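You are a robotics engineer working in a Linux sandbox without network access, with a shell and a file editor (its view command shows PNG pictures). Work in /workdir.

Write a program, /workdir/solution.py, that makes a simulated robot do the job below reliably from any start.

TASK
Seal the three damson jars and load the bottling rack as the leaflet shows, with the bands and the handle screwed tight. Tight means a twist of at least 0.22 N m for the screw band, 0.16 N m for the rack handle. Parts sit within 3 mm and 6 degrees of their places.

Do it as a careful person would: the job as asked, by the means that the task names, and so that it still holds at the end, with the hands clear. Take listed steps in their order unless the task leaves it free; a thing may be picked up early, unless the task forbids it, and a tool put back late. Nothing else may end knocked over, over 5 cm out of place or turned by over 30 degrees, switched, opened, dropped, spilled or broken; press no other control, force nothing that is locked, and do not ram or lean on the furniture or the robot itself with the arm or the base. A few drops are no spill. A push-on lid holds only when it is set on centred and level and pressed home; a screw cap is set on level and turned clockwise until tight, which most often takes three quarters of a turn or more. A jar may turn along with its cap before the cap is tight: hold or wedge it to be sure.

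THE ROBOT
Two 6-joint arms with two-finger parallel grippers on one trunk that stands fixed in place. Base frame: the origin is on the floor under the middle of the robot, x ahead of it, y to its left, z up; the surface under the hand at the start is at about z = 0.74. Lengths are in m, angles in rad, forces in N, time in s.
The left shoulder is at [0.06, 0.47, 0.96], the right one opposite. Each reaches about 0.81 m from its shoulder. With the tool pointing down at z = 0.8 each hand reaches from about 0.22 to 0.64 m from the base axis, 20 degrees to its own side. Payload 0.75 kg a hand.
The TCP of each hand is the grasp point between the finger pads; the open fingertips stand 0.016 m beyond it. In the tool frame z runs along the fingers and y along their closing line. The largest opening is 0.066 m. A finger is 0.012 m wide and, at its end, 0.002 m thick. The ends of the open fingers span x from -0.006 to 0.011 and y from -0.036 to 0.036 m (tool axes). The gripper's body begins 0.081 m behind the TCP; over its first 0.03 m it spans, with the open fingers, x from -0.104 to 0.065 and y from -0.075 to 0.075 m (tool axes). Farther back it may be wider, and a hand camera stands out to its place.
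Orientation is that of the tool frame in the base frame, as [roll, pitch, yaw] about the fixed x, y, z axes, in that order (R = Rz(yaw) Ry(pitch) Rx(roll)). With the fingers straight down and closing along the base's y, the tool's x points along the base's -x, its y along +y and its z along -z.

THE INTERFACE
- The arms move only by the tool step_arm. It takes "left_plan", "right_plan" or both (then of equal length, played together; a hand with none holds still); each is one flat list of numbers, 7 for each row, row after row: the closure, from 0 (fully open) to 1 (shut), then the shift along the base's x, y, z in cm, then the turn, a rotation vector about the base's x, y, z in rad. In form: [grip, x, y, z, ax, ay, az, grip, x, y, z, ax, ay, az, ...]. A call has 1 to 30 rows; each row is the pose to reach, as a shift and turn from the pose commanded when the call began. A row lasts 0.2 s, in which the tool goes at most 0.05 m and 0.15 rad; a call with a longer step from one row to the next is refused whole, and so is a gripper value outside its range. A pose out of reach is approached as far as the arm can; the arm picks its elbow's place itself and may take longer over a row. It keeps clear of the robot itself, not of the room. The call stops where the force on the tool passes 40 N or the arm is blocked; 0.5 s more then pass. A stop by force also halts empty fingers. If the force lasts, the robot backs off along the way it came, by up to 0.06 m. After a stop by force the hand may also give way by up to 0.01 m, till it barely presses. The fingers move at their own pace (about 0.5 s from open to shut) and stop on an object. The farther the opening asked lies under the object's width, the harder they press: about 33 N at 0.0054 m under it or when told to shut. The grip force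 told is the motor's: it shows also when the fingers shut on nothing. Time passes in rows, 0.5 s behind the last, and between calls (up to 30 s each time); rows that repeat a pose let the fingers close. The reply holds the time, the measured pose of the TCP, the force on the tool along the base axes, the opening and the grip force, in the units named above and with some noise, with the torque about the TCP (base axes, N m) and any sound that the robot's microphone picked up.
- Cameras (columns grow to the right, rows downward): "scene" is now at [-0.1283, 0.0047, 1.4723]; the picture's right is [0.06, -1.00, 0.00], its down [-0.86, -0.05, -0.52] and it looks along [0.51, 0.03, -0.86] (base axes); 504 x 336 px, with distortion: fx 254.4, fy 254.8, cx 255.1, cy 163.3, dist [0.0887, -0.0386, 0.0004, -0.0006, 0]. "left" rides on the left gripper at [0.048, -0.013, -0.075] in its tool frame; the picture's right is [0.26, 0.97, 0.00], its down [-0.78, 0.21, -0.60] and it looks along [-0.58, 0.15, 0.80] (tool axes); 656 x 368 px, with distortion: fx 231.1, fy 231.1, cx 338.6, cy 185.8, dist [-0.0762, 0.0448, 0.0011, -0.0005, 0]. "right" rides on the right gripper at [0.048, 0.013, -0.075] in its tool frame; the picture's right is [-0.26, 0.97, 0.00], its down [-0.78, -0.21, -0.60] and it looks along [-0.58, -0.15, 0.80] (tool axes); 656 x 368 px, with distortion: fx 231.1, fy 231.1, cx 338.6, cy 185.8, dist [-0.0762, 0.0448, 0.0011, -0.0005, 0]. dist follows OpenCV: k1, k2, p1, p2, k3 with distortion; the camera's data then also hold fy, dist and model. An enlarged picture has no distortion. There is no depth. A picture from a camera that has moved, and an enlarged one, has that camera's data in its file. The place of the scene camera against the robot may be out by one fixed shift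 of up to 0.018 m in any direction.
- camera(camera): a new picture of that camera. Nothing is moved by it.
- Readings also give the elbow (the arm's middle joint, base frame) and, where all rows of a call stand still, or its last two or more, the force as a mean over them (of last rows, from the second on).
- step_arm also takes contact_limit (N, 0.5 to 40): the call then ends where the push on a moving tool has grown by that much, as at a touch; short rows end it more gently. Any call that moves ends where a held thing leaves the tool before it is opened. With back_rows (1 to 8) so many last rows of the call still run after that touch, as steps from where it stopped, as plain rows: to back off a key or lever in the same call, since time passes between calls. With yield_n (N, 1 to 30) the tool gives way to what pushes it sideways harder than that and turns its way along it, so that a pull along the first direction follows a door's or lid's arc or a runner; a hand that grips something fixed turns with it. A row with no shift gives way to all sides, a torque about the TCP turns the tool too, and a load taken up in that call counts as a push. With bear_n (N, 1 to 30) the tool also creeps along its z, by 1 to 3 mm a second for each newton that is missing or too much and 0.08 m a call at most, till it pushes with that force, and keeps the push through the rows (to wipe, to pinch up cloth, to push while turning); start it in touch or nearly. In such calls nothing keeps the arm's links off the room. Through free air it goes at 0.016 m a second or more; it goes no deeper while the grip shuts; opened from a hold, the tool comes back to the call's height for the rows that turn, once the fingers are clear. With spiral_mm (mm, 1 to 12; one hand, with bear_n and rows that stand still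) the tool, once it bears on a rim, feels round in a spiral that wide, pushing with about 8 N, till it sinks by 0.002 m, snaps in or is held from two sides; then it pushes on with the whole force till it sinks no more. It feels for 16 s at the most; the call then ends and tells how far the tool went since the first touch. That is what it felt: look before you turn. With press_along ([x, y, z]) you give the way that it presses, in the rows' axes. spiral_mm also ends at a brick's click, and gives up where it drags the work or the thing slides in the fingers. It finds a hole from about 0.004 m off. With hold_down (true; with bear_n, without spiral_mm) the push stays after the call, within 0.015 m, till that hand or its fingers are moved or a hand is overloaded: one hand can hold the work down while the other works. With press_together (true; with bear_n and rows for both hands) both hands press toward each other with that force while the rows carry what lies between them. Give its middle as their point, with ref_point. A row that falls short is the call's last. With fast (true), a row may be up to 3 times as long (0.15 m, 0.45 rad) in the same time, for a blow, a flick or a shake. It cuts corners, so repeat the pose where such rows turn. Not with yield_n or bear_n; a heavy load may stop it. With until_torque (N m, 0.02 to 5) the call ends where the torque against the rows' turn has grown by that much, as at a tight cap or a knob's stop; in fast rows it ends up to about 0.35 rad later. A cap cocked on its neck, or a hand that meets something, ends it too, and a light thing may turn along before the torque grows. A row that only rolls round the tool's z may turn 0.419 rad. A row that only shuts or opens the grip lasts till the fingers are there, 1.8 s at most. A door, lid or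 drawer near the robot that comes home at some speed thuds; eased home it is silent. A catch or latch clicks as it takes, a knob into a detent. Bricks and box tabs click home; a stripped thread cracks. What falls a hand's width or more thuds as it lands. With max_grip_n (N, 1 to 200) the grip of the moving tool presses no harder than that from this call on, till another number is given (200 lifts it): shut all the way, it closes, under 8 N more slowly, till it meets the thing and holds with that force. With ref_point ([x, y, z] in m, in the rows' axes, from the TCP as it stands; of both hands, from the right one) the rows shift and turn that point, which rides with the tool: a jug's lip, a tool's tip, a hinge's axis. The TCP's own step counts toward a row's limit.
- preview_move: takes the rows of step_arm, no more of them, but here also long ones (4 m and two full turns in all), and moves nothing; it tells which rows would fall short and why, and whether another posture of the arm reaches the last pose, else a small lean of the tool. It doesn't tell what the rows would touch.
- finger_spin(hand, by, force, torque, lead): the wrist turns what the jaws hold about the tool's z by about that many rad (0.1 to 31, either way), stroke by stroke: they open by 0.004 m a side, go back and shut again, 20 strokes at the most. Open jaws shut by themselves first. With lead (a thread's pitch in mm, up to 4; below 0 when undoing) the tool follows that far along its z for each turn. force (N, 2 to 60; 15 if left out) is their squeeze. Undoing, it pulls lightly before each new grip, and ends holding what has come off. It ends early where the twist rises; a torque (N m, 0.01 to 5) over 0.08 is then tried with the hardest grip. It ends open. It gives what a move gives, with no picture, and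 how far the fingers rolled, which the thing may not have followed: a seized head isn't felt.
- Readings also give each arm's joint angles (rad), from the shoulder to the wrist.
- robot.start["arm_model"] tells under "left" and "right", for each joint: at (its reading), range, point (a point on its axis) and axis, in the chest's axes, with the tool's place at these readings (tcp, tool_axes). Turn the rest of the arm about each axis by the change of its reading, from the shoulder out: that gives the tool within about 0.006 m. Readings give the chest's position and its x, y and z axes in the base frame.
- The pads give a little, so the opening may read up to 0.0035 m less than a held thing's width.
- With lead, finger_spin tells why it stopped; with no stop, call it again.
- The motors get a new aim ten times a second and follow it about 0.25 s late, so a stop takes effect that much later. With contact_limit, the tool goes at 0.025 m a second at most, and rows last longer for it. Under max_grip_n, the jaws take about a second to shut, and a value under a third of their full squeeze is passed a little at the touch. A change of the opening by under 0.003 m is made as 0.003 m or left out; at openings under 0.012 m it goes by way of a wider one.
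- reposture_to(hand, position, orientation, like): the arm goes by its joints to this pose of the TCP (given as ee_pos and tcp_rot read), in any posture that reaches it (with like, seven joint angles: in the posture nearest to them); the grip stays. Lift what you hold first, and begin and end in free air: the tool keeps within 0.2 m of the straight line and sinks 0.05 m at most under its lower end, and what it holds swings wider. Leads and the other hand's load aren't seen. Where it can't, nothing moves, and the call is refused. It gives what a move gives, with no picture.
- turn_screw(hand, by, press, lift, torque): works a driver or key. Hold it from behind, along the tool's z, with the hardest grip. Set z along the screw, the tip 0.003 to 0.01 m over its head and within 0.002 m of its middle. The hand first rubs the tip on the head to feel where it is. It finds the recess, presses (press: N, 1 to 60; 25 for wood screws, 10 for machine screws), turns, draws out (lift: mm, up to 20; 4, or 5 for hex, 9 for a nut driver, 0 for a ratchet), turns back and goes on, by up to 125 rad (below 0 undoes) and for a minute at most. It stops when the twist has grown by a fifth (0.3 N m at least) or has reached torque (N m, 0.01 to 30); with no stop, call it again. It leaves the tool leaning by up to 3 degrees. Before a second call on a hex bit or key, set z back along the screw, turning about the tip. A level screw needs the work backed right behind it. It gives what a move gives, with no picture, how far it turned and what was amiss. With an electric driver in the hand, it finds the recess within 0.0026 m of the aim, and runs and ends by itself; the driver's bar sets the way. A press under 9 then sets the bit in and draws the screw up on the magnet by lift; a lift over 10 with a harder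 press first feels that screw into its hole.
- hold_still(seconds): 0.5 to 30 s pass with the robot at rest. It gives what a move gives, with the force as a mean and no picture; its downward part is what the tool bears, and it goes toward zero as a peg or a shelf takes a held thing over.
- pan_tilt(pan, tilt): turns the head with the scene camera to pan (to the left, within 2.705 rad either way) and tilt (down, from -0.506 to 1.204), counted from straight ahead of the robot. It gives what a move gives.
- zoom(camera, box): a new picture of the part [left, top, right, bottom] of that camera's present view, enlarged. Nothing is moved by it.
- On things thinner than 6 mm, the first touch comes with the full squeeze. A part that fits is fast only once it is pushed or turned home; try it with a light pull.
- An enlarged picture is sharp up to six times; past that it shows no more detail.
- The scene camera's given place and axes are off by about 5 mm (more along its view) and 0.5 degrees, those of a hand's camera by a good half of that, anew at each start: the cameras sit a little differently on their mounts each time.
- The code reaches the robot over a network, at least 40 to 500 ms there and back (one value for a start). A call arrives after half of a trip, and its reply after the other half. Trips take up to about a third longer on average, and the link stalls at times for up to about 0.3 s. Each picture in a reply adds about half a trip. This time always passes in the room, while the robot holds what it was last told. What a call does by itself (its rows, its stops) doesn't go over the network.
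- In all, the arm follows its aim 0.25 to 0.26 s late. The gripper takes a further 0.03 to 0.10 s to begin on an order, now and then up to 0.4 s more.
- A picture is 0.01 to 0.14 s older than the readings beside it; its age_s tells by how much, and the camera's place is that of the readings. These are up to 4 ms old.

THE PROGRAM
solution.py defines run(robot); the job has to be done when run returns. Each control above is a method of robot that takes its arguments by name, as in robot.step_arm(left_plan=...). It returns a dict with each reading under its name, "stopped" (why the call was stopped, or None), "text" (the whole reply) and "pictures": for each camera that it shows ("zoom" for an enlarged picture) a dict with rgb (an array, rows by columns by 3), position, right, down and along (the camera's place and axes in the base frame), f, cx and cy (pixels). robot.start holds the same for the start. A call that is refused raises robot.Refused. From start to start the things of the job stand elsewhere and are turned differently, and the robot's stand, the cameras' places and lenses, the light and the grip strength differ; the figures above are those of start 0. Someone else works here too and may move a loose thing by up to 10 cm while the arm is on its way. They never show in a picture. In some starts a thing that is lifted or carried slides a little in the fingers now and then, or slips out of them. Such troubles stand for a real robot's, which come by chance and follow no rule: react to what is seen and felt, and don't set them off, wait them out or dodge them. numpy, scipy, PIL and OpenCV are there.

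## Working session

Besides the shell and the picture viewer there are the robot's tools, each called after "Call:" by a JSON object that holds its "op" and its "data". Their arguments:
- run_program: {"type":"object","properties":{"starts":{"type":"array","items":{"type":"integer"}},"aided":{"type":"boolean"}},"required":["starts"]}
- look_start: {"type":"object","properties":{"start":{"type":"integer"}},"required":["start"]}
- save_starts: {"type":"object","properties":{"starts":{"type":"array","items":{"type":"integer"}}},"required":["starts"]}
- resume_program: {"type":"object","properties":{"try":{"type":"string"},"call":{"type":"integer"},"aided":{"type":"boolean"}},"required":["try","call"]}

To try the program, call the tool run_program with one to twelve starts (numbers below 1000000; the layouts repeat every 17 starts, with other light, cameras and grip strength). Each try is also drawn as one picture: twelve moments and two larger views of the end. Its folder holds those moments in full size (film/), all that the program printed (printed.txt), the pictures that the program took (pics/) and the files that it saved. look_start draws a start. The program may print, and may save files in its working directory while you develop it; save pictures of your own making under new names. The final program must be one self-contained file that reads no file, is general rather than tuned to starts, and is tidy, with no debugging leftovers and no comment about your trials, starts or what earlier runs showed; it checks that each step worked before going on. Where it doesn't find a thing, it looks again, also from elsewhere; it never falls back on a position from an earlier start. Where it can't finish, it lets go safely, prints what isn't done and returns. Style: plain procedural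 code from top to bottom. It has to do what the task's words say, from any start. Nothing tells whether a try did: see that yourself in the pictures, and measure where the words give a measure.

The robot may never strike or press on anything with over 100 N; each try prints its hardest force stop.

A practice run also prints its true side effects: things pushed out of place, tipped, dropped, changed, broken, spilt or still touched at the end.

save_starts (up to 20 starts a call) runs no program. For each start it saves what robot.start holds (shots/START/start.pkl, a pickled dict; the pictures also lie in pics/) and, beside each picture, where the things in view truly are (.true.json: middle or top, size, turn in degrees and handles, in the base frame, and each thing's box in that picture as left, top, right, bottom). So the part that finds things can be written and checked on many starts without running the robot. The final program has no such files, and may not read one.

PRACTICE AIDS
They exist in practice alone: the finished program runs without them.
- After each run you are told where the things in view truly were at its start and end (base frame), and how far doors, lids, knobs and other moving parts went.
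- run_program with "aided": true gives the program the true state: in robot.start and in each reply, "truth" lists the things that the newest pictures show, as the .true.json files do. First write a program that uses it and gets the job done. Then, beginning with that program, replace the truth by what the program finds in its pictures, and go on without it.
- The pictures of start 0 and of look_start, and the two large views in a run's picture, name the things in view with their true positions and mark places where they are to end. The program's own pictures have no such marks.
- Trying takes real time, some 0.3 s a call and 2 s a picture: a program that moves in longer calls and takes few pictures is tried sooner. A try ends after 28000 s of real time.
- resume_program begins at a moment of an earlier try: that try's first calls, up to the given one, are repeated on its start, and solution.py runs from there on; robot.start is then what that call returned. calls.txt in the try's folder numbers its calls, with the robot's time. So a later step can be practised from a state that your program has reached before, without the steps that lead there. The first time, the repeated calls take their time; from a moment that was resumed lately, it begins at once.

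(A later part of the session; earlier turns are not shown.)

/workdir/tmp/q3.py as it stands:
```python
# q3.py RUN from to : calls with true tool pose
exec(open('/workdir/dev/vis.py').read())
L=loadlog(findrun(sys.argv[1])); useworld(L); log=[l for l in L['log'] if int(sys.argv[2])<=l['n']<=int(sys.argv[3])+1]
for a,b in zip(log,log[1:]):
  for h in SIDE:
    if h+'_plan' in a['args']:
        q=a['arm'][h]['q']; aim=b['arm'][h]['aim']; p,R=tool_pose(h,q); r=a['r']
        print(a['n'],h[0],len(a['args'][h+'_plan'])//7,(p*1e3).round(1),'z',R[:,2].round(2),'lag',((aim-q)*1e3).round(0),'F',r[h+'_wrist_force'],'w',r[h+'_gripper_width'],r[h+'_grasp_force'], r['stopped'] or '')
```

```bash
cd /workdir && grep -v "cand\|snap" runs/029_start85/debug.txt | awk -F'[][]' '$2>330' | cut -c1-170 | grep -v "fit v.* band good" | head -150
```

```text
[332]   fit v61 lid good 0.90 n 263 motion [ 0.7  0.3  0.6  5.8  0.4 -0. ] at [ 329.3 -197.1  746.8]
[335] gripped lid [329, -197, 747] tilt 0 err [3.9, 2.6, 1.8] t0 width 0.0507 force 18.4 off [0.4 0.1 0.5] moved [0.1 0.  0.3]
[338]   fit v62 lid good 0.92 n 162 motion [  0.3   0.6   0.5   1.4 -10.9   0.2] at [487.9  -3.9 880.3]
[338]   fit v62 jar good 0.55 n 466 motion [-0.6  0.5 -0.6  2.5  4.6 -4.9] at [445.3  35.9 792.1]
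[345]   settled 2.5 [-0.2  0.9 -0.2]
[346]   over [2.2 2.3 5.6]
[351]   settled 0.5 [ 0.2 -0.1 -0. ]
[352]   over [1.6 1.7 1.8]
[353]   over [1.7 1.9 1.4]
[357]   fit v63 lid good 0.96 n 239 motion [ 0.5  0.4  0.2  3.9 -3.5  0.2] at [446.   35.9 837.7]
[357] SITS True lid [0.5 0.4 0.2] tilt 0.3 lid:[448, 37, 836] y-67 t0 jar:[447, 37, 790] y25 t0
[357] PLAN band [575, 88, 751] tilt 0 err [-1.4, 0.3, 0.3] t0 left lean 24 w 0.06 -> 2
[368] gripped band [577, 88, 749] tilt 0 err [0.7, -0.3, -3.1] t0 width 0.0576 force 33.4 off [ 0.  -0.1 -0.6] moved [0.1 0.6 0.3]
[371]   fit v66 jar good 0.54 n 305 motion [ 0.6  0.7 -2.2 -5.3 -6.   5. ] at [445.9  36.6 789.9]
[373]   settled 0.8 [0.1 0.2 0.7]
[374]   over [ 0.1 -0.4 10.1]
[375]   over [ 1.  -0.5  0.2]
[379] SITS True band [ 1.8 -0.1 -1. ] tilt 1.1 band:[448, 37, 836] y169 t0 jar:[448, 37, 790] y25 t0
[379] STROKE left 0 330
[390] gripped band [446, 36, 834] tilt 1 err [0.4, 0.4, -2.9] t0 width 0.0582 force 33.2 off [ 0.3 -0.3  0.6] moved [-0.5  0.9 -0.8]
[391]   twist 0.04 roll lag -0 z 845.2 w 0.0582 band:[447, 38, 836] y140 t0 jar:[447, 38, 790] y24 t0  
[392]   twist 0.03 roll lag -1 z 844.9 w 0.0582 band:[447, 38, 836] y110 t0 jar:[446, 38, 790] y24 t0  
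[393]   twist 0.02 roll lag 1 z 844.4 w 0.0582 band:[447, 37, 836] y80 t0 jar:[447, 37, 790] y20 t0  
[394]   twist 0.02 roll lag 0 z 844.1 w 0.0582 band:[447, 37, 835] y50 t0 jar:[447, 37, 790] y14 t0  
[395]   twist 0.07 roll lag -2 z 844.0 w 0.0582 band:[448, 37, 835] y20 t0 jar:[448, 37, 790] y2 t0  
[396]   twist 0.05 roll lag -5 z 843.9 w 0.0582 band:[448, 36, 835] y-10 t0 jar:[448, 36, 790] y-13 t0  
[397]   twist 0.01 roll lag 2 z 843.6 w 0.0582 band:[447, 36, 835] y-40 t0 jar:[448, 36, 790] y-26 t0  
[398]   twist 0.00 roll lag -0 z 843.4 w 0.0582 band:[446, 36, 835] y-70 t0 jar:[446, 36, 790] y-36 t0  
[399]   twist 0.02 roll lag -8 z 843.3 w 0.0582 band:[447, 36, 834] y-100 t0 jar:[447, 36, 790] y-54 t0  
[400]   twist 0.04 roll lag -4 z 843.3 w 0.0582 band:[446, 36, 834] y-130 t0 jar:[446, 36, 790] y-72 t0  
[401]   twist 0.02 roll lag -3 z 843.0 w 0.0582 band:[446, 38, 834] y-160 t0 jar:[446, 38, 790] y-87 t0  
[404] RAN 330 False
[404] STROKE left 0 330
[416] gripped band [444, 36, 834] tilt 1 err [0.3, 0.6, -0.2] t0 width 0.0576 force 33.3 off [0.  0.5 1.4] moved [ 0.6 -0.5 -0.1]
[417]   twist 0.06 roll lag 0 z 846.1 w 0.0576 band:[445, 37, 834] y170 t0 jar:[445, 37, 790] y-89 t0  
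[418]   twist 0.05 roll lag -2 z 845.8 w 0.0576 band:[446, 37, 834] y140 t0 jar:[446, 37, 790] y-89 t0  
[419]   twist 0.02 roll lag 0 z 846.0 w 0.0576 band:[446, 37, 834] y110 t0 jar:[446, 37, 791] y-91 t0  
[420]   twist 0.02 roll lag 0 z 845.3 w 0.0576 band:[447, 37, 833] y80 t0 jar:[447, 37, 790] y-97 t0  
[421]   twist 0.02 roll lag -3 z 845.2 w 0.0576 band:[447, 35, 833] y50 t0 jar:[447, 35, 790] y-123 t0  
[422]   twist 0.05 roll lag -3 z 845.1 w 0.0576 band:[446, 35, 833] y20 t0 jar:[446, 35, 790] y-133 t0  
[423]   twist 0.00 roll lag 2 z 845.0 w 0.0576 band:[446, 35, 833] y-10 t0 jar:[446, 35, 790] y-141 t0  
[424]   twist -0.01 roll lag -4 z 844.7 w 0.0576 band:[445, 36, 832] y-40 t0 jar:[445, 36, 790] y-143 t0  
[425]   twist 0.06 roll lag -4 z 844.0 w 0.0576 band:[446, 35, 832] y-70 t0 jar:[446, 36, 790] y-146 t0  
[426]   twist 0.08 roll lag -3 z 843.8 w 0.0576 band:[445, 36, 832] y-100 t0 jar:[445, 36, 790] y-148 t0  
[429] RAN 300 False
[429] STROKE left 0 330
[441] gripped band [445, 35, 830] tilt 1 err [0.6, -0.5, -2.0] t0 width 0.0576 force 33.0 off [ 0.1 -0.6  0.5] moved [-0.8  0.6  0.2]
[442]   twist -0.06 roll lag 4 z 845.5 w 0.0576 band:[434, 36, 835] y-99 t10 jar:[441, 36, 794] y-148 t10  rack:[381, 33, 757] y-87 t0
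[443]   twist 0.01 roll lag 1 z 845.5 w 0.0576 band:[434, 36, 835] y-101 t10 jar:[441, 36, 794] y-149 t10  rack:[381, 33, 757] y-87 t0
[444]   twist 0.01 roll lag 1 z 845.3 w 0.0576 band:[434, 36, 835] y-103 t10 jar:[441, 36, 794] y-149 t10  rack:[381, 33, 757] y-87 t0
[445]   twist 0.02 roll lag 1 z 845.4 w 0.0576 band:[433, 36, 835] y-106 t10 jar:[441, 36, 794] y-150 t10  rack:[381, 33, 757] y-87 t0
[446]   twist -0.00 roll lag 1 z 845.5 w 0.0576 band:[433, 36, 835] y-108 t11 jar:[440, 36, 795] y-150 t11  rack:[381, 33, 757] y-87 t0
[447]   twist -0.01 roll lag -0 z 845.5 w 0.0576 band:[433, 35, 835] y-110 t11 jar:[440, 35, 795] y-151 t11  rack:[381, 33, 757] y-87 t0
[448]   twist 0.01 roll lag -3 z 845.5 w 0.0576 band:[432, 35, 835] y-112 t11 jar:[440, 35, 795] y-152 t11  rack:[381, 33, 757] y-87 t0
[449]   twist 0.01 roll lag -3 z 845.5 w 0.0576 band:[432, 35, 835] y-114 t11 jar:[440, 35, 795] y-154 t11  rack:[381, 33, 757] y-87 t0
[450]   twist 0.09 roll lag -4 z 845.4 w 0.0576 band:[431, 35, 835] y-117 t12 jar:[440, 35, 795] y-155 t12  rack:[381, 33, 757] y-87 t0
[451]   twist 0.13 roll lag -9 z 845.4 w 0.0576 band:[431, 35, 835] y-119 t12 jar:[440, 35, 795] y-156 t12  rack:[381, 33, 757] y-87 t0
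[452]   twist 0.15 roll lag -11 z 845.2 w 0.0576 band:[431, 35, 835] y-120 t12 jar:[440, 35, 795] y-156 t12  rack:[381, 33, 757] y-87 t0
[453]   twist 0.17 roll lag -9 z 845.6 w 0.0576 band:[430, 36, 835] y-123 t12 jar:[439, 36, 795] y-159 t12  rack:[381, 33, 757] y-87 t0
[454]   twist 0.34 roll lag -21 z 845.2 w 0.0576 band:[430, 35, 835] y-124 t12 jar:[439, 36, 795] y-159 t12  rack:[381, 33, 757] y-87 t0
[455]   twist 0.40 roll lag -34 z 845.0 w 0.0576 band:[430, 35, 835] y-126 t13 jar:[439, 36, 795] y-159 t13  rack:[381, 33, 757] y-87 t0
[456]   twist 0.64 roll lag -38 z 845.1 w 0.0576 band:[430, 35, 835] y-127 t13 jar:[439, 36, 795] y-160 t13  rack:[381, 33, 757] y-87 t0
[457]   twist -0.02 roll lag -0 z 842.4 w 0.0576 band:[447, 37, 832] y-130 t1 jar:[447, 37, 791] y-162 t1  
[460] TIGHT True
[460] PLAN band [576, 273, 751] tilt 0 err [-0.6, 0.4, 0.3] t0 left lean 12 w 0.06 -> 1
[468] gripped band [577, 274, 749] tilt 2 err [-0.4, -0.3, -2.8] t0 width 0.0585 force 33.3 off [-0.9  0.7  0. ] moved [ 0.5 -0.2  0.3]
[471]   fit v76 jar good 0.55 n 259 motion [ 0.3  0.3 -1.6 -2.1 -3.  -9. ] at [352.1 -26.3 789.5]
[476]   settled 1.0 [-0.4 -0.1 -0. ]
[477]   over [-0.8  0.1  7.7]
[478]   over [-0.  -1.9  4.6]
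[484]   settled 1.0 [0.3 0.1 0.4]
[485]   over [ 0.3 -1.5 14.7]
[488]   settled 1.0 [-0.3 -0.2  0.4]
[489]   over [ 1.4 -1.4 15. ]
[494]   settled 1.3 [ 0.1  0.5 -0.1]
[495]   over [ 1.2  0.2 15. ]
[500]   settled 1.1 [-0.3  0.3 -0.7]
[501]   over [-2.5  0.6  7.8]
[502]   over [-1.4 -0.9  1.1]
[506] SITS True band [ 0.1 -1.8 -0.9] tilt 0.7 band:[352, -26, 836] y31 t0 jar:[352, -26, 790] y0 t0
[506] STROKE left 0 330
[518] gripped band [350, -27, 835] tilt 0 err [0.8, 1.3, -2.2] t0 width 0.0579 force 32.8 off [-0.2 -0.4  0.7] moved [ 0.2 -0.4  0. ]
[519]   twist -0.01 roll lag -3 z 846.8 w 0.0579 band:[351, -25, 836] y1 t0 jar:[351, -25, 790] y-9 t0  
[520]   twist 0.00 roll lag 0 z 846.6 w 0.0579 band:[351, -25, 836] y-30 t0 jar:[351, -25, 790] y-13 t0  
[521]   twist 0.03 roll lag -1 z 846.1 w 0.0579 band:[352, -25, 836] y-59 t0 jar:[352, -25, 790] y-16 t0  
[522]   twist 0.02 roll lag -6 z 846.1 w 0.0579 band:[352, -26, 835] y-89 t0 jar:[352, -26, 790] y-20 t0  
[523]   twist 0.01 roll lag -4 z 845.8 w 0.0579 band:[352, -26, 835] y-119 t0 jar:[352, -26, 790] y-20 t0  
[524]   twist 0.07 roll lag -3 z 845.1 w 0.0579 band:[352, -27, 835] y-150 t0 jar:[352, -26, 790] y-20 t0  
[525]   twist 0.04 roll lag -7 z 844.8 w 0.0579 band:[352, -27, 834] y-180 t0 jar:[352, -27, 790] y-20 t0  
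[526]   twist 0.03 roll lag -7 z 844.4 w 0.0576 band:[352, -27, 834] y150 t0 jar:[352, -27, 790] y-23 t0  
[527]   twist 0.03 roll lag -4 z 844.0 w 0.0576 band:[352, -27, 834] y120 t0 jar:[352, -27, 790] y-23 t0  
[528]   twist -0.01 roll lag -4 z 843.7 w 0.0576 band:[351, -27, 833] y90 t0 jar:[351, -27, 790] y-24 t0  
[529]   twist 0.06 roll lag -6 z 843.4 w 0.0576 band:[351, -27, 833] y60 t0 jar:[351, -27, 790] y-26 t0  
[532] RAN 330 False
[532] STROKE left 0 330
[542] gripped band [349, -28, 831] tilt 1 err [0.9, 0.3, -2.0] t0 width 0.0585 force 33.3 off [-1.3 -0.2  0.4] moved [0.8 0.2 0.2]
[543]   twist 0.02 roll lag -3 z 842.8 w 0.0585 band:[349, -26, 833] y30 t0 jar:[349, -26, 790] y-29 t0  
[544]   twist 0.03 roll lag -1 z 842.7 w 0.0585 band:[351, -25, 833] y0 t0 jar:[351, -25, 790] y-41 t0  
[545]   twist 0.02 roll lag -4 z 842.3 w 0.0585 band:[351, -25, 833] y-30 t0 jar:[351, -25, 790] y-56 t0  
[546]   twist 0.07 roll lag -2 z 842.1 w 0.0585 band:[352, -26, 832] y-60 t0 jar:[352, -25, 790] y-68 t0  
[547]   twist -0.01 roll lag -3 z 841.9 w 0.0585 band:[352, -27, 832] y-90 t0 jar:[352, -26, 790] y-69 t0  
[548]   twist 0.07 roll lag -6 z 841.8 w 0.0585 band:[352, -28, 832] y-119 t1 jar:[352, -27, 791] y-69 t1  
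[549]   twist 0.04 roll lag -7 z 841.5 w 0.0585 band:[352, -27, 832] y-149 t0 jar:[352, -27, 790] y-88 t0  
[550]   twist 0.17 roll lag -9 z 841.4 w 0.0585 band:[351, -28, 832] y-179 t1 jar:[352, -27, 790] y-116 t1  
[553] RAN 240 True
[553] STROKE left 0 330
[561] gripped band [351, -28, 830] tilt 0 err [1.3, -1.0, -1.4] t0 width 0.0579 force 33.1 off [0.5 0.3 0.6] moved [-0.2  0.5  0.1]
[562]   twist 0.01 roll lag -5 z 845.0 w 0.0576 band:[355, -14, 835] y-179 t9 jar:[353, -21, 794] y-116 t9  rack:[381, 33, 757] y-87 t0
[563]   twist 0.08 roll lag -13 z 845.0 w 0.0576 band:[355, -14, 835] y179 t9 jar:[352, -21, 794] y-118 t9  rack:[381, 33, 757] y-87 t0
[564]   twist 0.15 roll lag -12 z 845.1 w 0.0576 band:[355, -14, 835] y177 t10 jar:[352, -21, 794] y-120 t10  rack:[381, 33, 757] y-87 t0
[565]   twist 0.15 roll lag -10 z 844.8 w 0.0576 band:[355, -14, 835] y175 t10 jar:[353, -21, 794] y-122 t10  rack:[381, 33, 757] y-87 t0
[566]   twist 0.10 roll lag -12 z 844.9 w 0.0576 band:[355, -14, 835] y173 t10 jar:[353, -20, 794] y-124 t10  rack:[381, 33, 757] y-87 t0
[567]   twist 0.12 roll lag -8 z 844.7 w 0.0576 band:[355, -13, 835] y170 t10 jar:[353, -20, 794] y-126 t10  rack:[381, 33, 757] y-87 t0
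[568]   twist 0.07 roll lag -7 z 844.8 w 0.0576 band:[355, -13, 835] y168 t11 jar:[352, -20, 795] y-129 t11  rack:[381, 33, 757] y-87 t0
[569]   twist 0.04 roll lag -5 z 845.3 w 0.0576 band:[355, -13, 835] y165 t11 jar:[352, -20, 795] y-131 t11  rack:[381, 33, 757] y-87 t0
[570]   twist 0.11 roll lag -12 z 845.2 w 0.0576 band:[356, -12, 835] y163 t11 jar:[352, -19, 795] y-133 t11  rack:[381, 33, 757] y-87 t0
[571]   twist 0.16 roll lag -18 z 845.3 w 0.0576 band:[356, -12, 835] y162 t12 jar:[353, -19, 795] y-135 t12  rack:[381, 33, 757] y-87 t0
[572]   twist 0.18 roll lag -22 z 845.3 w 0.0576 band:[357, -12, 835] y160 t12 jar:[353, -19, 795] y-137 t12  rack:[381, 33, 757] y-87 t0
[573]   twist 0.27 roll lag -25 z 845.3 w 0.0576 band:[357, -11, 835] y158 t12 jar:[353, -19, 795] y-138 t12  rack:[381, 33, 757] y-87 t0
[574]   twist 0.38 roll lag -30 z 845.1 w 0.0576 band:[356, -11, 835] y157 t12 jar:[353, -19, 795] y-139 t12  rack:[381, 33, 757] y-87 t0
[575]   twist 0.40 roll lag -29 z 845.0 w 0.0576 band:[355, -10, 835] y155 t12 jar:[352, -18, 795] y-140 t12  rack:[381, 34, 757] y-88 t0
[576]   twist 0.49 roll lag -43 z 844.9 w 0.0576 band:[355, -10, 835] y154 t12 jar:[352, -18, 795] y-140 t12  rack:[381, 34, 757] y-88 t0
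[577]   twist 0.03 roll lag -2 z 843.3 w 0.0576 band:[349, -26, 834] y154 t2 jar:[350, -25, 793] y-140 t2  
[580] TIGHT True
[580] PLAN band [447, 353, 751] tilt 0 err [-0.9, 1.7, 0.3] t0 left lean 0 w 0.06 -> 0
[590] gripped band [448, 352, 750] tilt 1 err [1.0, -1.8, -2.1] t0 width 0.0579 force 32.8 off [ 0.1  0.7 -0.2] moved [0.2 0.1 0.4]
[593]   fit v86 jar good 0.63 n 252 motion [ 1.2  2.4 -0.6  3.4  3.3 -7.7] at [346.1  89.6 791.8]
[598]   settled 1.2 [ 0.2  0.4 -0.2]
[599]   over [-0.1 -0.8  9.6]
[600]   over [ 0.5 -0.9  0.3]
[604] SITS True band [ 0.4 -0.2 -3. ] tilt 0.5 band:[347, 91, 836] y-126 t0 jar:[347, 91, 790] y-70 t0
[604] STROKE left 0 330
[615] gripped band [345, 89, 835] tilt 1 err [0.5, 0.8, -0.8] t0 width 0.0576 force 33.1 off [-0.1 -0.8  0.8] moved [0.  0.4 0.2]
[616]   twist 0.03 roll lag -1 z 847.8 w 0.0576 band:[345, 91, 836] y-155 t0 jar:[345, 91, 790] y-78 t0  
[617]   twist -0.03 roll lag 3 z 847.5 w 0.0576 band:[346, 91, 836] y175 t0 jar:[345, 91, 790] y-82 t0  
[618]   twist 0.02 roll lag 1 z 847.4 w 0.0576 band:[346, 91, 836] y145 t1 jar:[345, 92, 790] y-89 t0  
[619]   twist 0.03 roll lag -2 z 847.1 w 0.0576 band:[346, 91, 836] y115 t1 jar:[346, 91, 790] y-97 t0  
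[620]   twist 0.03 roll lag -2 z 846.6 w 0.0576 band:[347, 90, 835] y85 t0 jar:[347, 90, 790] y-113 t0  
[621]   twist 0.03 roll lag -2 z 846.4 w 0.0576 band:[347, 90, 835] y55 t0 jar:[347, 90, 790] y-113 t0  
[622]   twist 0.00 roll lag -3 z 846.1 w 0.0576 band:[346, 89, 835] y25 t0 jar:[347, 90, 790] y-114 t0  
[623]   twist 0.06 roll lag -1 z 845.7 w 0.0576 band:[346, 89, 834] y-5 t0 jar:[346, 89, 790] y-121 t0  
[624]   twist 0.00 roll lag -2 z 845.4 w 0.0576 band:[346, 89, 834] y-35 t0 jar:[346, 89, 790] y-122 t0  
[625]   twist 0.05 roll lag 1 z 845.3 w 0.0576 band:[346, 89, 834] y-65 t0 jar:[346, 89, 790] y-131 t0  
[626]   twist 0.04 roll lag 4 z 844.9 w 0.0576 band:[345, 90, 834] y-95 t0 jar:[344, 90, 790] y-143 t0  
[629] RAN 330 False
[629] STROKE left 0 330
[640] gripped band [343, 88, 832] tilt 1 err [0.5, -0.2, -1.7] t0 width 0.0582 force 33.1 off [ 0.8 -0.  -0.3] moved [0.1 0.3 0.1]
[641]   twist -0.01 roll lag 0 z 843.5 w 0.0582 band:[344, 91, 833] y-125 t0 jar:[344, 91, 790] y-147 t0  
[642]   twist 0.07 roll lag -0 z 843.4 w 0.0582 band:[345, 91, 833] y-155 t0 jar:[345, 91, 790] y-155 t0  
[643]   twist 0.05 roll lag 0 z 843.2 w 0.0582 band:[345, 91, 833] y175 t1 jar:[345, 91, 791] y-156 t1  
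```

```bash
cd /workdir && grep -v "cand\|snap" runs/029_start85/debug.txt | awk -F'[][]' '$2>672' | cut -c1-170 | head -50; echo; grep -v "cand\|snap" runs/029_start95/debug.txt | awk -F'[][]' '$2>170' | cut -c1-170 | grep -v "fit v.* \(band\|lid\|therm\|handle\)" | head -50
```

```text
[673]   twist 0.56 roll lag -37 z 843.0 w 0.0576 band:[355, 79, 835] y-45 t12 jar:[350, 85, 795] y106 t12  rack:[381, 34, 757] y-88 t0
[674]   twist 0.03 roll lag -5 z 839.9 w 0.0576 band:[347, 91, 832] y-46 t1 jar:[347, 90, 791] y106 t1  
[677] TIGHT True
[677] PLAN handle [362, -272, 755] tilt 89 err [1.8, 1.2, -0.8] t88 right lean 55 w 0.034 -> 3
[682]   fit v94 handle good 0.80 n 216 motion [  3.7  -0.9   1.7   4.2  -0.5 -10.6] at [ 365.9 -272.4  756.9]
[684]   fit v95 handle good 0.94 n 252 motion [  0.7  -0.1   0.2 -23.6   1.8   7.4] at [ 366.6 -272.5  757.1]
[688] gripped handle [367, -273, 757] tilt 88 err [6.2, 0.2, 1.1] t88 width 0.0324 force 32.8 off [-0.9  0.1  0. ] moved [-0.2 -0.  -0.1]
[692]   fit v96 handle good 0.75 n 107 motion [  0.8  -1.8  -1.2 -41.2 -15.2   0.2] at [383.5  30.8 916.4]
[692]   fit v96 rack good 0.00 n 0 motion [-10.8  -5.4   0.7   0.    0.    0. ] at [369.4  26.4 757.9]
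[692] PRINT Trying again: the rack is not where it was.
[693] SURVEY
[714]   fit v97 rack good 0.76 n 450 motion [ -1.2   0.8   0.2   1.4   0.3 -12.8] at [379.   32.6 757.4]
[714]   fit v97 thermometer good 0.57 n 91 motion [ 1.2 -2.7 -0.1  1.4 -6.3  7.6] at [ 473.9 -124.5  752.4]
[714] surveyed, missing {}
[716]   fit v98 handle good 0.75 n 165 motion [  0.   -0.4  -0.3 -18.3  -0.6   2.9] at [ 330.1 -212.4  808. ]
[722]   fit v99 handle good 0.77 n 231 motion [  0.6  -0.6  -0.3  -9.6  -0.6 -16. ] at [ 329.  -213.7  756.8]
[722] PLAN handle [329, -214, 757] tilt 88 err [5.6, 0.9, 0.8] t88 right lean 45 w 0.034 -> 3
[725]   fit v100 handle good 0.83 n 214 motion [ 0.7 -0.8 -0.  13.1 -0.3 -2.5] at [ 329.7 -214.5  756.8]
[727]   fit v101 handle good 0.75 n 228 motion [ 0.8  0.5  0.6 -0.6 -0.2  0.2] at [ 330.4 -214.   757.4]
[731] gripped handle [330, -214, 757] tilt 89 err [7.1, 0.7, 1.4] t88 width 0.0324 force 32.9 off [-0.4  0.3 -0.2] moved [-0.   0.1  0.1]
[735]   fit v102 handle good 0.88 n 131 motion [  0.8   0.4  -0.2   9.7 -17.1   0. ] at [383.2  32.8 917. ]
[735]   fit v102 rack good 0.00 n 0 motion [-1.   4.9  0.2  0.   0.   0. ] at [379.2  36.7 757.4]
[735] PRINT Trying again: the rack is not where it was.
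[736] SURVEY
[756]   fit v103 rack good 0.76 n 450 motion [ -1.2   0.8   0.2   1.4   0.3 -12.6] at [379.   32.6 757.4]
[756]   fit v103 thermometer good 0.57 n 91 motion [ 1.2 -2.7 -0.1  1.3 -6.7  7.3] at [ 473.9 -124.5  752.4]
[756] surveyed, missing {}
[758]   fit v104 handle good 0.82 n 178 motion [ 0.2 -0.   0.4  5.  -0.3 -2.9] at [ 329.2 -212.6  807.8]
[764]   fit v105 handle good 0.86 n 203 motion [  0.2  -0.2  -0.3   5.   -0.6 -14.2] at [ 329.7 -212.6  757.2]
[764] PLAN handle [330, -213, 757] tilt 89 err [6.3, 1.1, 1.2] t88 right lean 45 w 0.034 -> 3
[767]   fit v106 handle good 0.83 n 214 motion [-0.7 -0.4 -0.4 -2.3  0.1  1.6] at [ 328.9 -213.   756.8]
[769]   fit v107 handle good 0.74 n 228 motion [ 1.1  0.4  0.5 -1.8 -0.2 -1.1] at [ 330.  -212.6  757.4]
[773] gripped handle [330, -213, 757] tilt 89 err [6.6, 1.1, 1.4] t88 width 0.0324 force 32.7 off [ 0.6 -0.2  0.4] moved [-0.2 -0.1 -0.1]
[777]   fit v108 handle good 0.88 n 127 motion [  1.3   0.1  -0.3   5.7 -27.8  -0. ] at [385.1  32.4 915.7]
[777]   fit v108 rack good 0.00 n 0 motion [ 0.6  5.5 -1.5  0.   0.   0. ] at [380.8  37.3 755.7]
[777] PRINT Giving up: the rack is not where it was. Not done: handle, thermometer.
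[781]   fit v109 handle good 0.81 n 175 motion [  0.6   0.2  -1.9 -36.2  -1.5 -12.2] at [ 328.9 -211.2  805.4]
[787]   fit v110 handle good 0.83 n 204 motion [  1.9  -0.1   0.3   3.7  -0.4 -11.9] at [ 330.6 -212.1  757.7]
[788] PRINT done jjjBBBlllrrr t 1423.7 real 2417 cpu 120 pictures 111

[174]   fit v36 ring good 0.78 n 309 motion [ 1.6 -0.4  1.9  6.   2.5 -0.3] at [ 346.  -137.6  761.1]
[176]   fit v37 ring good 0.82 n 349 motion [ 0.2 -0.3 -0.2  5.   1.9 -0.5] at [ 346.2 -137.9  761. ]
[179] gripped ring [346, -138, 761] tilt 1 err [-0.2, -2.8, -1.0] t12 width 0.0038 force 13.6 off [ 0.1 -0.6  0.7] moved [0.3 1.  1. ]
[182]   fit v38 ring good 0.59 n 193 motion [ 0.6  0.7 -2.2 53.  38.5 -0.1] at [371.2 140.6 891.7]
[182]   fit v38 jar good 0.41 n 523 motion [-1.4 -0.4 -0.3 -0.  -0.5 -0. ] at [408.1 139.  790.4]
[189]   settled 5.2 [0.4 1.5 2.2]
[193]   fit v39 ring good 0.32 n 371 motion [  0.7   3.4   5.1 -17.1  18.7  -0. ] at [408.8 142.3 834.7]
[193] PRINT Trying again: the ring is not seen in its place.
[194] SURVEY
[212]   fit v40 rack good 0.79 n 391 motion [-1.  -0.3  0.5  1.2 -1.2  2. ] at [341.9 140.6 758. ]
[212]   fit v40 ring good 0.96 n 73 motion [-0.1  0.1 -0.  -3.8  7.4 -0. ] at [ 343.4 -222.4  759.2]
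[212]   fit v40 ring good 0.92 n 72 motion [-0.2  0.1 -0.   2.   5.8  0. ] at [344.9 -52.  759.2]
[212]   fit v40 ring good 0.49 n 72 motion [ 7.2  4.  -0.  -7.1  5.4  0. ] at [415.3 142.9 829.5]
[212] surveyed, missing {}
[214]   fit v41 ring good 0.86 n 272 motion [   1.7    4.1    5.  -147.6  146.1   -0.3] at [409.8 143.  834.5]
[214] SITS False ring [1.6 4.  5. ] tilt 11.9 ring:[418, 142, 834] y-146 t12 jar:[417, 141, 790] y11 t0
[214] PLAN ring [344, -222, 759] tilt 0 err [-1.9, -1.3, 0.2] t0 right lean 24 w 0.005 -> 1
[218]   fit v42 ring good 0.80 n 295 motion [ 3.8  1.7  2.1 -3.7  1.9  0.7] at [ 347.3 -220.8  761.3]
[220]   fit v43 ring good 0.89 n 301 motion [-0.2 -0.3 -0.3 -8.9  0.5  0.8] at [ 347.1 -221.   761. ]
[224] gripped ring [347, -221, 761] tilt 1 err [1.7, 2.1, 1.0] t2 width 0.0049 force 13.2 off [-0.5 -0.7  0.2] moved [0.1 0.1 0.2]
[227]   fit v44 ring good 0.69 n 146 motion [ 1.3  2.2  0.2 48.5 38.9  0.4] at [269.8 105.3 892.1]
[227]   fit v44 jar good 0.51 n 519 motion [-1.3 -0.5 -1.2  0.1 -1.   0.2] at [309.3  82.2 790.2]
[234]   settled 1.4 [0.3 0.2 0.1]
[238]   fit v45 ring good 0.81 n 302 motion [-2.6  2.4  1.7 18.4 -3.6 -0.1] at [306.6  84.9 831.1]
[238] SITS True ring [-2.6  2.4  1.7] tilt 1.1 ring:[316, 86, 829] y42 t0 jar:[316, 86, 790] y-159 t0
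[238] PLAN ring [345, -52, 759] tilt 0 err [-0.3, -0.9, 0.2] t0 left lean 24 w 0.005 -> 0
[242]   fit v46 ring good 0.99 n 277 motion [ 2.4  1.2  0.8 -2.7  1.6  0.1] at [347.5 -50.8 760. ]
[244]   fit v47 ring good 1.00 n 336 motion [-0.1 -0.1 -0.  -6.3 -4.2 -0.1] at [347.3 -50.9 760. ]
[249] gripped ring [347, -51, 760] tilt 1 err [0.9, 2.2, -0.0] t1 width 0.0049 force 13.2 off [ 0.   0.2 -0.7] moved [-0.9  0.1 -0.1]
[252]   fit v48 ring good 0.74 n 149 motion [  0.1   0.7   0.1 -30.2 -18.8   0.3] at [352.2 179.9 857.1]
[252]   fit v48 jar good 0.64 n 593 motion [-2.9  0.4 -0.   1.7  3.  -0.2] at [309.8 198.  790.6]
[256]   settled 0.9 [ 0.2 -0.   0.9]
[260]   fit v49 ring good 0.80 n 293 motion [-0.3 -0.6  0.3 -0.4  6.3 -0. ] at [309.5 197.6 830.1]
[260] SITS True ring [-0.3 -0.6  0.3] tilt 0.4 ring:[320, 198, 829] y48 t0 jar:[320, 198, 790] y-135 t0
[260] PRINT Trying again: the ring cannot be reached.
[261] SURVEY
[278]   fit v50 rack good 0.81 n 386 motion [-0.9 -0.2  0.3  1.1 -1.4 -0.2] at [341.9 140.7 757.8]
[278]   fit v50 ring good 0.82 n 73 motion [ 0.2 -1.8 -0.1  0.7  2.9 -0.5] at [410.  141.2 834.5]
[278] surveyed, missing {}
[280]   fit v51 ring good 0.86 n 270 motion [   1.9    4.1    4.8 -146.6  143.4   -0.3] at [410.  143.  834.3]
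[280] SITS False ring [1.7 3.9 4.8] tilt 11.8 ring:[418, 142, 834] y-146 t12 jar:[417, 141, 790] y11 t0
[280] PRINT Giving up: the ring cannot be reached. Not done: ring, lid, band, handle, thermometer.
[282] PRINT done jjjrr t 494.4 real 593 cpu 81 pictures 52
```

```bash
cd /workdir && grep -v "cand\|snap" runs/029_start92/debug.txt | awk -F'[][]' '$2>150' | cut -c1-170 | grep -v "fit v.* \(band\|lid\|therm\|handle\|ring\)" | head -70
```

```text
[151]   over [-0.6  1.1 12.8]
[152]   over [ 1.2 -0.7  4.8]
[156]   settled 1.2 [-0.4  0.2  0.8]
[157]   over [ 1.3 -0.6 14.2]
[158]   over [ 1.4 -0.9  5. ]
[162]   settled 1.1 [-0.2  0.   1.3]
[163]   over [ 0.3  0.6 14.9]
[164]   over [ 1.5 -0.4  4.9]
[171]   settled 1.2 [ 0.1 -0.1 -1.4]
[172]   over [-0.4 -1.9 18.9]
[173]   over [ 1.1 -2.1  4.7]
[180]   settled 2.4 [-0.2  0.9 -1.5]
[181]   over [-0.8 -1.2 15.6]
[182]   over [ 1.3 -1.8  5.1]
[189]   settled 2.6 [-0.8 -0.7  0.9]
[190]   over [ 2.6 -1.1 13.6]
[191]   over [ 3.3 -1.8  5.4]
[198]   settled 3.6 [-1.1 -0.7  1.6]
[199]   over [ 3.6 -1.3 20.4]
[206]   settled 5.3 [ 2.  -0.   2.4]
[207]   over [ 5.4  1.7 26.8]
[214]   settled 5.1 [ 1.9 -0.4  1.3]
[215]   over [ 1.5 -0.8 21.4]
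[222]   settled 5.2 [ 2.  -0.3  0.6]
[223]   over [ 1.  -1.3 18.2]
[224]   over [ 1.5 -3.1  4.8]
[231]   settled 5.6 [2.  0.9 0.3]
[232]   over [-0.  -2.5 13.8]
[233]   over [ 1.4 -3.1  4.9]
[236]   settled 1.2 [0.4 0.  0.4]
[237]   over [ 3.  -3.3 15.2]
[238]   over [ 3.5 -3.4  5.2]
[243]   settled 1.1 [-0.1 -0.2 -1.2]
[244]   over [ 3.2 -2.9 13.3]
[245]   over [ 4.  -2.9  5.3]
[246] PRINT Trying again: the jar does not go into its place.
[247] SURVEY
[264]   fit v30 rack good 0.92 n 424 motion [-0.3 -0.5 -0.2  0.4  0.1  0.8] at [442.8 116.6 757.3]
[264]   fit v30 jar good 0.70 n 151 motion [ 0.5  0.8 -0.1 11.1 -8.7  0. ] at [452.5 567.1 785.9]
[264] surveyed, missing {}
[266]   fit v31 jar good 0.29 n 542 motion [ -0.1  -0.2  -0.2 -10.3  13.5  -0. ] at [332.1 220.4 834. ]
[272]   fit v32 jar good 0.55 n 565 motion [ -4.    4.3 -10.   23.4  27.4   0.8] at [330.5 220.6 787. ]
[272] PLAN jar [452, 566, 786] tilt 0 err [1.2, 1.7, -0.1] t0 left lean 0 w 0.053 -> 2
[275]   fit v33 jar good 0.58 n 553 motion [ 1.7 -1.5  1.  -7.8 11.1 -0. ] at [453.6 564.9 786.9]
[277]   fit v34 jar good 0.52 n 682 motion [ 0.2  0.1 -0.1  0.5  0.9 -0. ] at [453.8 565.  786.8]
[280] gripped jar [454, 565, 787] tilt 1 err [3.1, 0.3, 0.8] t0 width 0.0511 force 22.9 off [0.4 0.  0.1] moved [ 0.1 -0.2 -0.1]
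[281] STOPPED step_arm stopped in row 9 (left hand): the held thing left the tool; the commanded pose is now the measured one
[281] PRINT Trying again: the left arm was stopped: stopped in row 9 (left hand): the held thing left the tool; the commanded pose is now the measured one.
[284] SURVEY
[301]   fit v35 rack good 0.92 n 424 motion [-0.3 -0.6 -0.1  0.4  0.3  1.1] at [442.8 116.5 757.4]
[301]   fit v35 jar good 0.55 n 286 motion [-1.7 -0.5 -0.1 -0.9 -1.7 -0. ] at [328.8 220.1 786.9]
[301] surveyed, missing {}
[301] PLAN jar [453, 570, 786] tilt 0 err [1.2, 2.5, -0.1] t0 left lean 0 w 0.053 -> 2
[304]   fit v36 jar good 0.57 n 552 motion [ 1.9 -1.7  0.7 -3.7  8.1 -0. ] at [454.8 568.4 786.7]
[306]   fit v37 jar good 0.53 n 682 motion [-0.3  0.4 -0.1 -0.5  2.  -0. ] at [454.5 568.8 786.6]
[309] gripped jar [454, 569, 787] tilt 1 err [2.8, 0.1, 0.6] t0 width 0.0511 force 23.0 off [ 0.3 -0.1 -0.5] moved [-0.  -0.3  0.1]
[312]   fit v38 jar good 0.50 n 446 motion [ 0.8  0.4 -0.5  3.4 -7.9 -0. ] at [477.4 113.8 895. ]
[312]   fit v38 rack good 0.81 n 258 motion [ 0.2 -0.8  0.2  0.5  1.  -1.7] at [443.3 116.3 757.7]
[314]   fit v39 jar good 0.56 n 447 motion [-0.2 -0.   0.1 -1.7  4.  -0. ] at [475.7 133.7 830.9]
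[314]   fit v39 rack good 0.74 n 300 motion [ 0.   0.4 -0.1  1.   0.6  1.3] at [443.3 116.7 757.6]
[318]   settled 0.8 [-0.3  0.1 -0.3]
[319]   over [-1.   0.8 16.2]
[320]   over [ 0.6 -0.3 -0.1]
[324]   fit v40 jar good 0.49 n 578 motion [ 1.3 -0.8  0.3  1.1 -6.6  0. ] at [477.3 173.5 790.7]
[324] SITS True jar [ 1.6 -0.7  0.3] tilt 0.4 jar:[477, 176, 790] y-46 t0 
[324] PLAN jar [330, 221, 787] tilt 0 err [1.8, 0.9, 1.0] t0 left lean 0 w 0.053 -> 0
[327]   fit v41 jar good 0.57 n 566 motion [-0.1 -0.3  0.1 -0.1  2.3  0. ] at [330.4 220.3 787.1]
[329]   fit v42 jar good 0.51 n 702 motion [ 0.2  0.3 -0.   3.3 -0.6 -0. ] at [330.6 220.6 787. ]
[334] gripped jar [331, 221, 787] tilt 1 err [0.9, -0.0, 1.0] t0 width 0.0507 force 23.0 off [-0.5  0.7  0.2] moved [ 0.1 -0.1  0.1]
[335] STOPPED step_arm stopped in row 7 (left hand): the held thing left the tool; the commanded pose is now the measured one
```

```bash
cd /workdir && grep -v "cand\|snap" runs/029_start92/debug.txt | awk -F'[][]' '$2>95 && $2<=152' | cut -c1-170 | head -40; python3 tmp/q3.py 029_start92 130 152 | cut -c1-170; python3 tmp/q3.py 029_start92 279 284| cut -c1-170; python3 tmp/q3.py 029_start92 309 312| cut -c1-170;  python3 tmp/q3.py 029_start92 333 338| cut -c1-170
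```

```text
[98]   inspect v19 thermometer True [0.65, 0.63, 0.63, 0.64, 0.65] thermometer [557, -73, 765] tilt 94 err [0.2, 1.7, 3.3] t92
[98] surveyed, missing {}
[98] PLAN jar [598, 214, 786] tilt 0 err [-16.1, -5.7, -0.0] t0 left lean 24 w 0.053 -> 1
[103]   fit v21 jar good 0.51 n 655 motion [17.4  5.5 -0.1 -5.2 -7.1 -0. ] at [615.  219.4 785.9]
[105]   fit v22 jar good 0.40 n 684 motion [-0.3 -0.1  0.5 -2.2 -3.  -0. ] at [614.8 219.3 786.4]
[109] gripped jar [615, 219, 786] tilt 1 err [1.1, -0.3, 0.4] t0 width 0.0511 force 22.9 off [-0.1 -0.2  1. ] moved [ 0.1 -0.3  0.1]
[112]   fit v23 jar good 0.51 n 545 motion [ 0.3  0.9 -0.2 15.5 -4.9  0.1] at [417.3  39.6 894. ]
[112]   fit v23 rack good 0.85 n 227 motion [-0.2  0.9 -1.4 -3.4 -2.7 -2.9] at [442.5 117.5 755.6]
[114]   fit v24 jar good 0.54 n 526 motion [-0.4  0.1  0.   1.3  8.5 -0.1] at [436.7  38.1 827.7]
[114]   fit v24 rack good 0.86 n 317 motion [ 0.5 -0.1 -0.4 -0.1 -3.6  2.8] at [442.9 117.4 755.2]
[121]   settled 1.2 [ 0.3  0.3 -0.6]
[122]   over [-1.7  1.2 12.8]
[123]   over [ 0.  -0.5  1.6]
[127]   fit v25 jar good 0.48 n 648 motion [ 0.4 -0.9  1.6 -0.1 -4.4 -0. ] at [477.1  59.5 790.2]
[127] SITS True jar [ 0.6 -0.9  1.6] tilt 0.3 jar:[478, 61, 790] y38 t0 
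[127] PLAN jar [482, 439, 786] tilt 0 err [0.9, 1.6, -0.1] t0 left lean 0 w 0.053 -> 2
[130]   fit v26 jar good 0.57 n 540 motion [ 1.5 -1.1  0.7  0.1  6.9 -0. ] at [483.1 438.2 786.6]
[132]   fit v27 jar good 0.52 n 688 motion [-0.4 -0.2 -0.1 -0.5  1.8  0. ] at [482.7 438.  786.5]
[136] gripped jar [483, 438, 787] tilt 0 err [1.0, 0.3, 0.5] t0 width 0.0515 force 22.6 off [-0.8 -0.5 -0.8] moved [0.8 0.1 0.5]
[139]   fit v28 jar good 0.32 n 437 motion [ -0.3   0.2   0.6   1.4 -11.   -0.1] at [476.1 113.6 897.8]
[139]   fit v28 rack good 0.79 n 261 motion [ 0.2 -0.6  2.  -0.9  2.6 -4.1] at [443.1 116.8 757.3]
[141]   fit v29 jar good 0.42 n 435 motion [-0.1  0.2  0.1  1.8 -9.6 -0.1] at [474.9 133.3 831.4]
[141]   fit v29 rack good 0.77 n 300 motion [-0.   0.3  0.2  1.1  2.7  0.6] at [443.1 117.1 757.5]
[143]   settled 0.3 [-0.   0.1 -0. ]
[144]   over [-0.8  0.7 14.6]
[145]   over [ 1.3 -0.8  4.9]
[150]   settled 1.3 [-0.3  0.2  1.4]
[151]   over [-0.6  1.1 12.8]
[152]   over [ 1.2 -0.7  4.8]
131 l 5 [483.7 438.2 850.2] z [-0.01  0.   -1.  ] lag [ -0. -22.  -8.  -1.   1.   6.] F [-0.1, 0.3, -0.4] w 0.0659 0.0 
133 l 4 [485.1 438.5 849.9] z [-0.  0. -1.] lag [  1. -21.  -3.  -1.  -1.  -2.] F [2.0, -1.2, -0.7] w 0.0659 0.1 
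134 l 7 [483.2 438.7 831.9] z [-0.01  0.   -1.  ] lag [  1. -19.  -5.   2.  -8.  -3.] F [-3.2, 0.3, -1.5] w 0.0659 0.1 
135 l 4 [484.1 437.4 827.7] z [-0.01  0.   -1.  ] lag [ -1. -24.  -5.  -1.  -2.   5.] F [-2.9, -0.3, -2.0] w 0.0659 0.1 
136 l 5 [484.9 437.5 828.1] z [-0.01  0.   -1.  ] lag [ -1. -23.  -4.  -1.   0.  -2.] F [-0.6, -0.5, 0.0] w 0.0515 22.6 
137 l 9 [484.6 437.4 868.3] z [-0.01  0.   -1.  ] lag [  0. -24. -11.  -2.   3.   1.] F [1.4, 0.1, -3.3] w 0.0515 23.2 
138 l 15 [477.1 113.3 938.1] z [-0.  0. -1.] lag [ -1. -36.  -1.   2.  -5.  -2.] F [7.0, -5.0, -1.1] w 0.0507 21.1 
140 l 10 [475.9 132.7 872.5] z [-0.  0. -1.] lag [ -2. -31.  -8.  -2.  -2.  -0.] F [-1.5, 0.7, -4.4] w 0.0507 21.2 
142 l 7 [476.7 173.9 860.4] z [-0.01  0.   -1.  ] lag [ -1. -31. -13.   1.   4.  -1.] F [-1.0, 0.6, -3.3] w 0.0507 21.0 
143 l 4 [477.2 173.8 856.4] z [-0.01  0.   -1.  ] lag [ -0. -32.  -9.   0.  -0.  -1.] F [0.8, -1.1, -4.4] w 0.0507 21.6 
144 l 8 [476.9 174.1 846. ] z [-0.02  0.01 -1.  ] lag [ -1. -37.  -3.   2.  -7.   0.] F [-0.7, 1.2, -3.3] w 0.0507 21.5 
145 l 9 [477.9 173.3 836.2] z [-0.01 -0.   -1.  ] lag [ -2. -19.  -7.   2.  -6.  -0.] F [2.6, -3.7, 4.9] w 0.0507 21.4 
146 l 9 [476.9 174.1 857.2] z [-0.02  0.   -1.  ] lag [ -0. -34.  -5.  -1.  -6.   3.] F [-1.7, 2.0, -3.8] w 0.0507 21.7 
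147 l 4 [477.1 173.9 857.5] z [-0.02  0.   -1.  ] lag [ -0. -32.  -7.  -0.  -3.   2.] F [1.3, 0.1, -3.7] w 0.0507 21.5 
148 l 4 [477.1 173.8 857.6] z [-0.02  0.   -1.  ] lag [ -0. -31.  -9.  -0.   0.   2.] F [1.5, -1.5, -3.6] w 0.0507 21.5 
149 l 4 [477.1 173.8 857.7] z [-0.02  0.   -1.  ] lag [ -0. -31.  -9.  -0.   0.   2.] F [1.2, -1.3, -2.6] w 0.0507 21.2 
150 l 4 [477.2 174.  857.8] z [-0.02  0.   -1.  ] lag [  0. -31.  -9.  -0.   0.   2.] F [0.2, 0.3, -3.0] w 0.0507 21.2 
151 l 9 [477.1 174.6 844.2] z [-0.02  0.01 -1.  ] lag [ -0. -39.  -6.   1.  -2.   3.] F [5.2, -3.8, -3.4] w 0.0507 21.9 
152 l 8 [478.1 173.4 836.2] z [-0.01 -0.   -1.  ] lag [ -1. -22.  -2.   0. -12.  -4.] F [-1.1, 0.6, 8.4] w 0.0507 21.2 
279 l 4 [456.4 565.7 828.9] z [-0.01 -0.   -1.  ] lag [ -2. -20.  -5.   1.   1.  -2.] F [0.0, -0.1, -0.9] w 0.0655 0.1 
280 l 5 [456.5 565.6 828.7] z [-0.01 -0.   -1.  ] lag [ -2. -20.  -5.   1.   3.  -3.] F [2.3, 0.1, 2.0] w 0.0511 22.9 
281 l 9 [457.4 566.1 872.4] z [ 0. -0. -1.] lag [ -2. -24.  -9.  -1.  -0.   0.] F [1.9, 0.7, -2.7] w 0.0 12.4 stopped in row 9 (left hand): the held thing left the tool; 
282 l 3 [457.2 565.8 872.5] z [ 0. -0. -1.] lag [ -2. -24.  -8.  -1.  -2.   2.] F [-0.6, -0.8, -0.7] w 0.0121 0.0 
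284 l 6 [455.5 566.4 917.6] z [-0.  0. -1.] lag [ -2. -15. -12.   2.   0.  -0.] F [-2.4, -0.4, -1.0] w 0.0121 0.0 
309 l 5 [456.8 569.1 828.2] z [-0.01 -0.   -1.  ] lag [  1. -23.  -4.  -2.  -0.  -1.] F [4.1, 1.3, 0.0] w 0.0511 23.0 
310 l 9 [457.1 569.1 868.5] z [-0.01 -0.   -1.  ] lag [  0. -24.  -9.   2.   2.  -3.] F [0.8, 0.3, -2.7] w 0.0511 23.6 
311 l 19 [478.4 112.7 936.7] z [-0.  0. -1.] lag [  1. -47.   8.   1.  -9.   5.] F [2.2, -1.8, -3.4] w 0.0511 23.2 
333 l 4 [331.7 219.7 829.3] z [-0.01  0.01 -1.  ] lag [  1. -19.  -4.  -1.  -4.   1.] F [-0.9, 2.0, -1.0] w 0.0659 0.1 
334 l 5 [331.8 219.5 829.3] z [-0.01  0.01 -1.  ] lag [  1. -20.  -3.  -1.  -4.   1.] F [-1.0, 0.0, 0.6] w 0.0507 23.0 
335 l 9 [332.5 218.1 872.1] z [-0.01  0.01 -1.  ] lag [  1. -23.  -8.  -0.   1.   1.] F [0.5, -1.1, 0.5] w 0.0 15.9 stopped in row 7 (left hand): the held thing left the 
336 l 3 [333.1 218.6 871.8] z [-0.01  0.01 -1.  ] lag [ -0. -23.  -8.   6.   1.  -1.] F [-0.9, 0.9, -0.2] w 0.0121 0.0 
338 l 6 [332.2 219.3 916.2] z [-0.01  0.02 -1.  ] lag [  1. -19.  -7.  -2.  -1.   1.] F [-0.1, 0.6, -1.2] w 0.0121 0.0 
```

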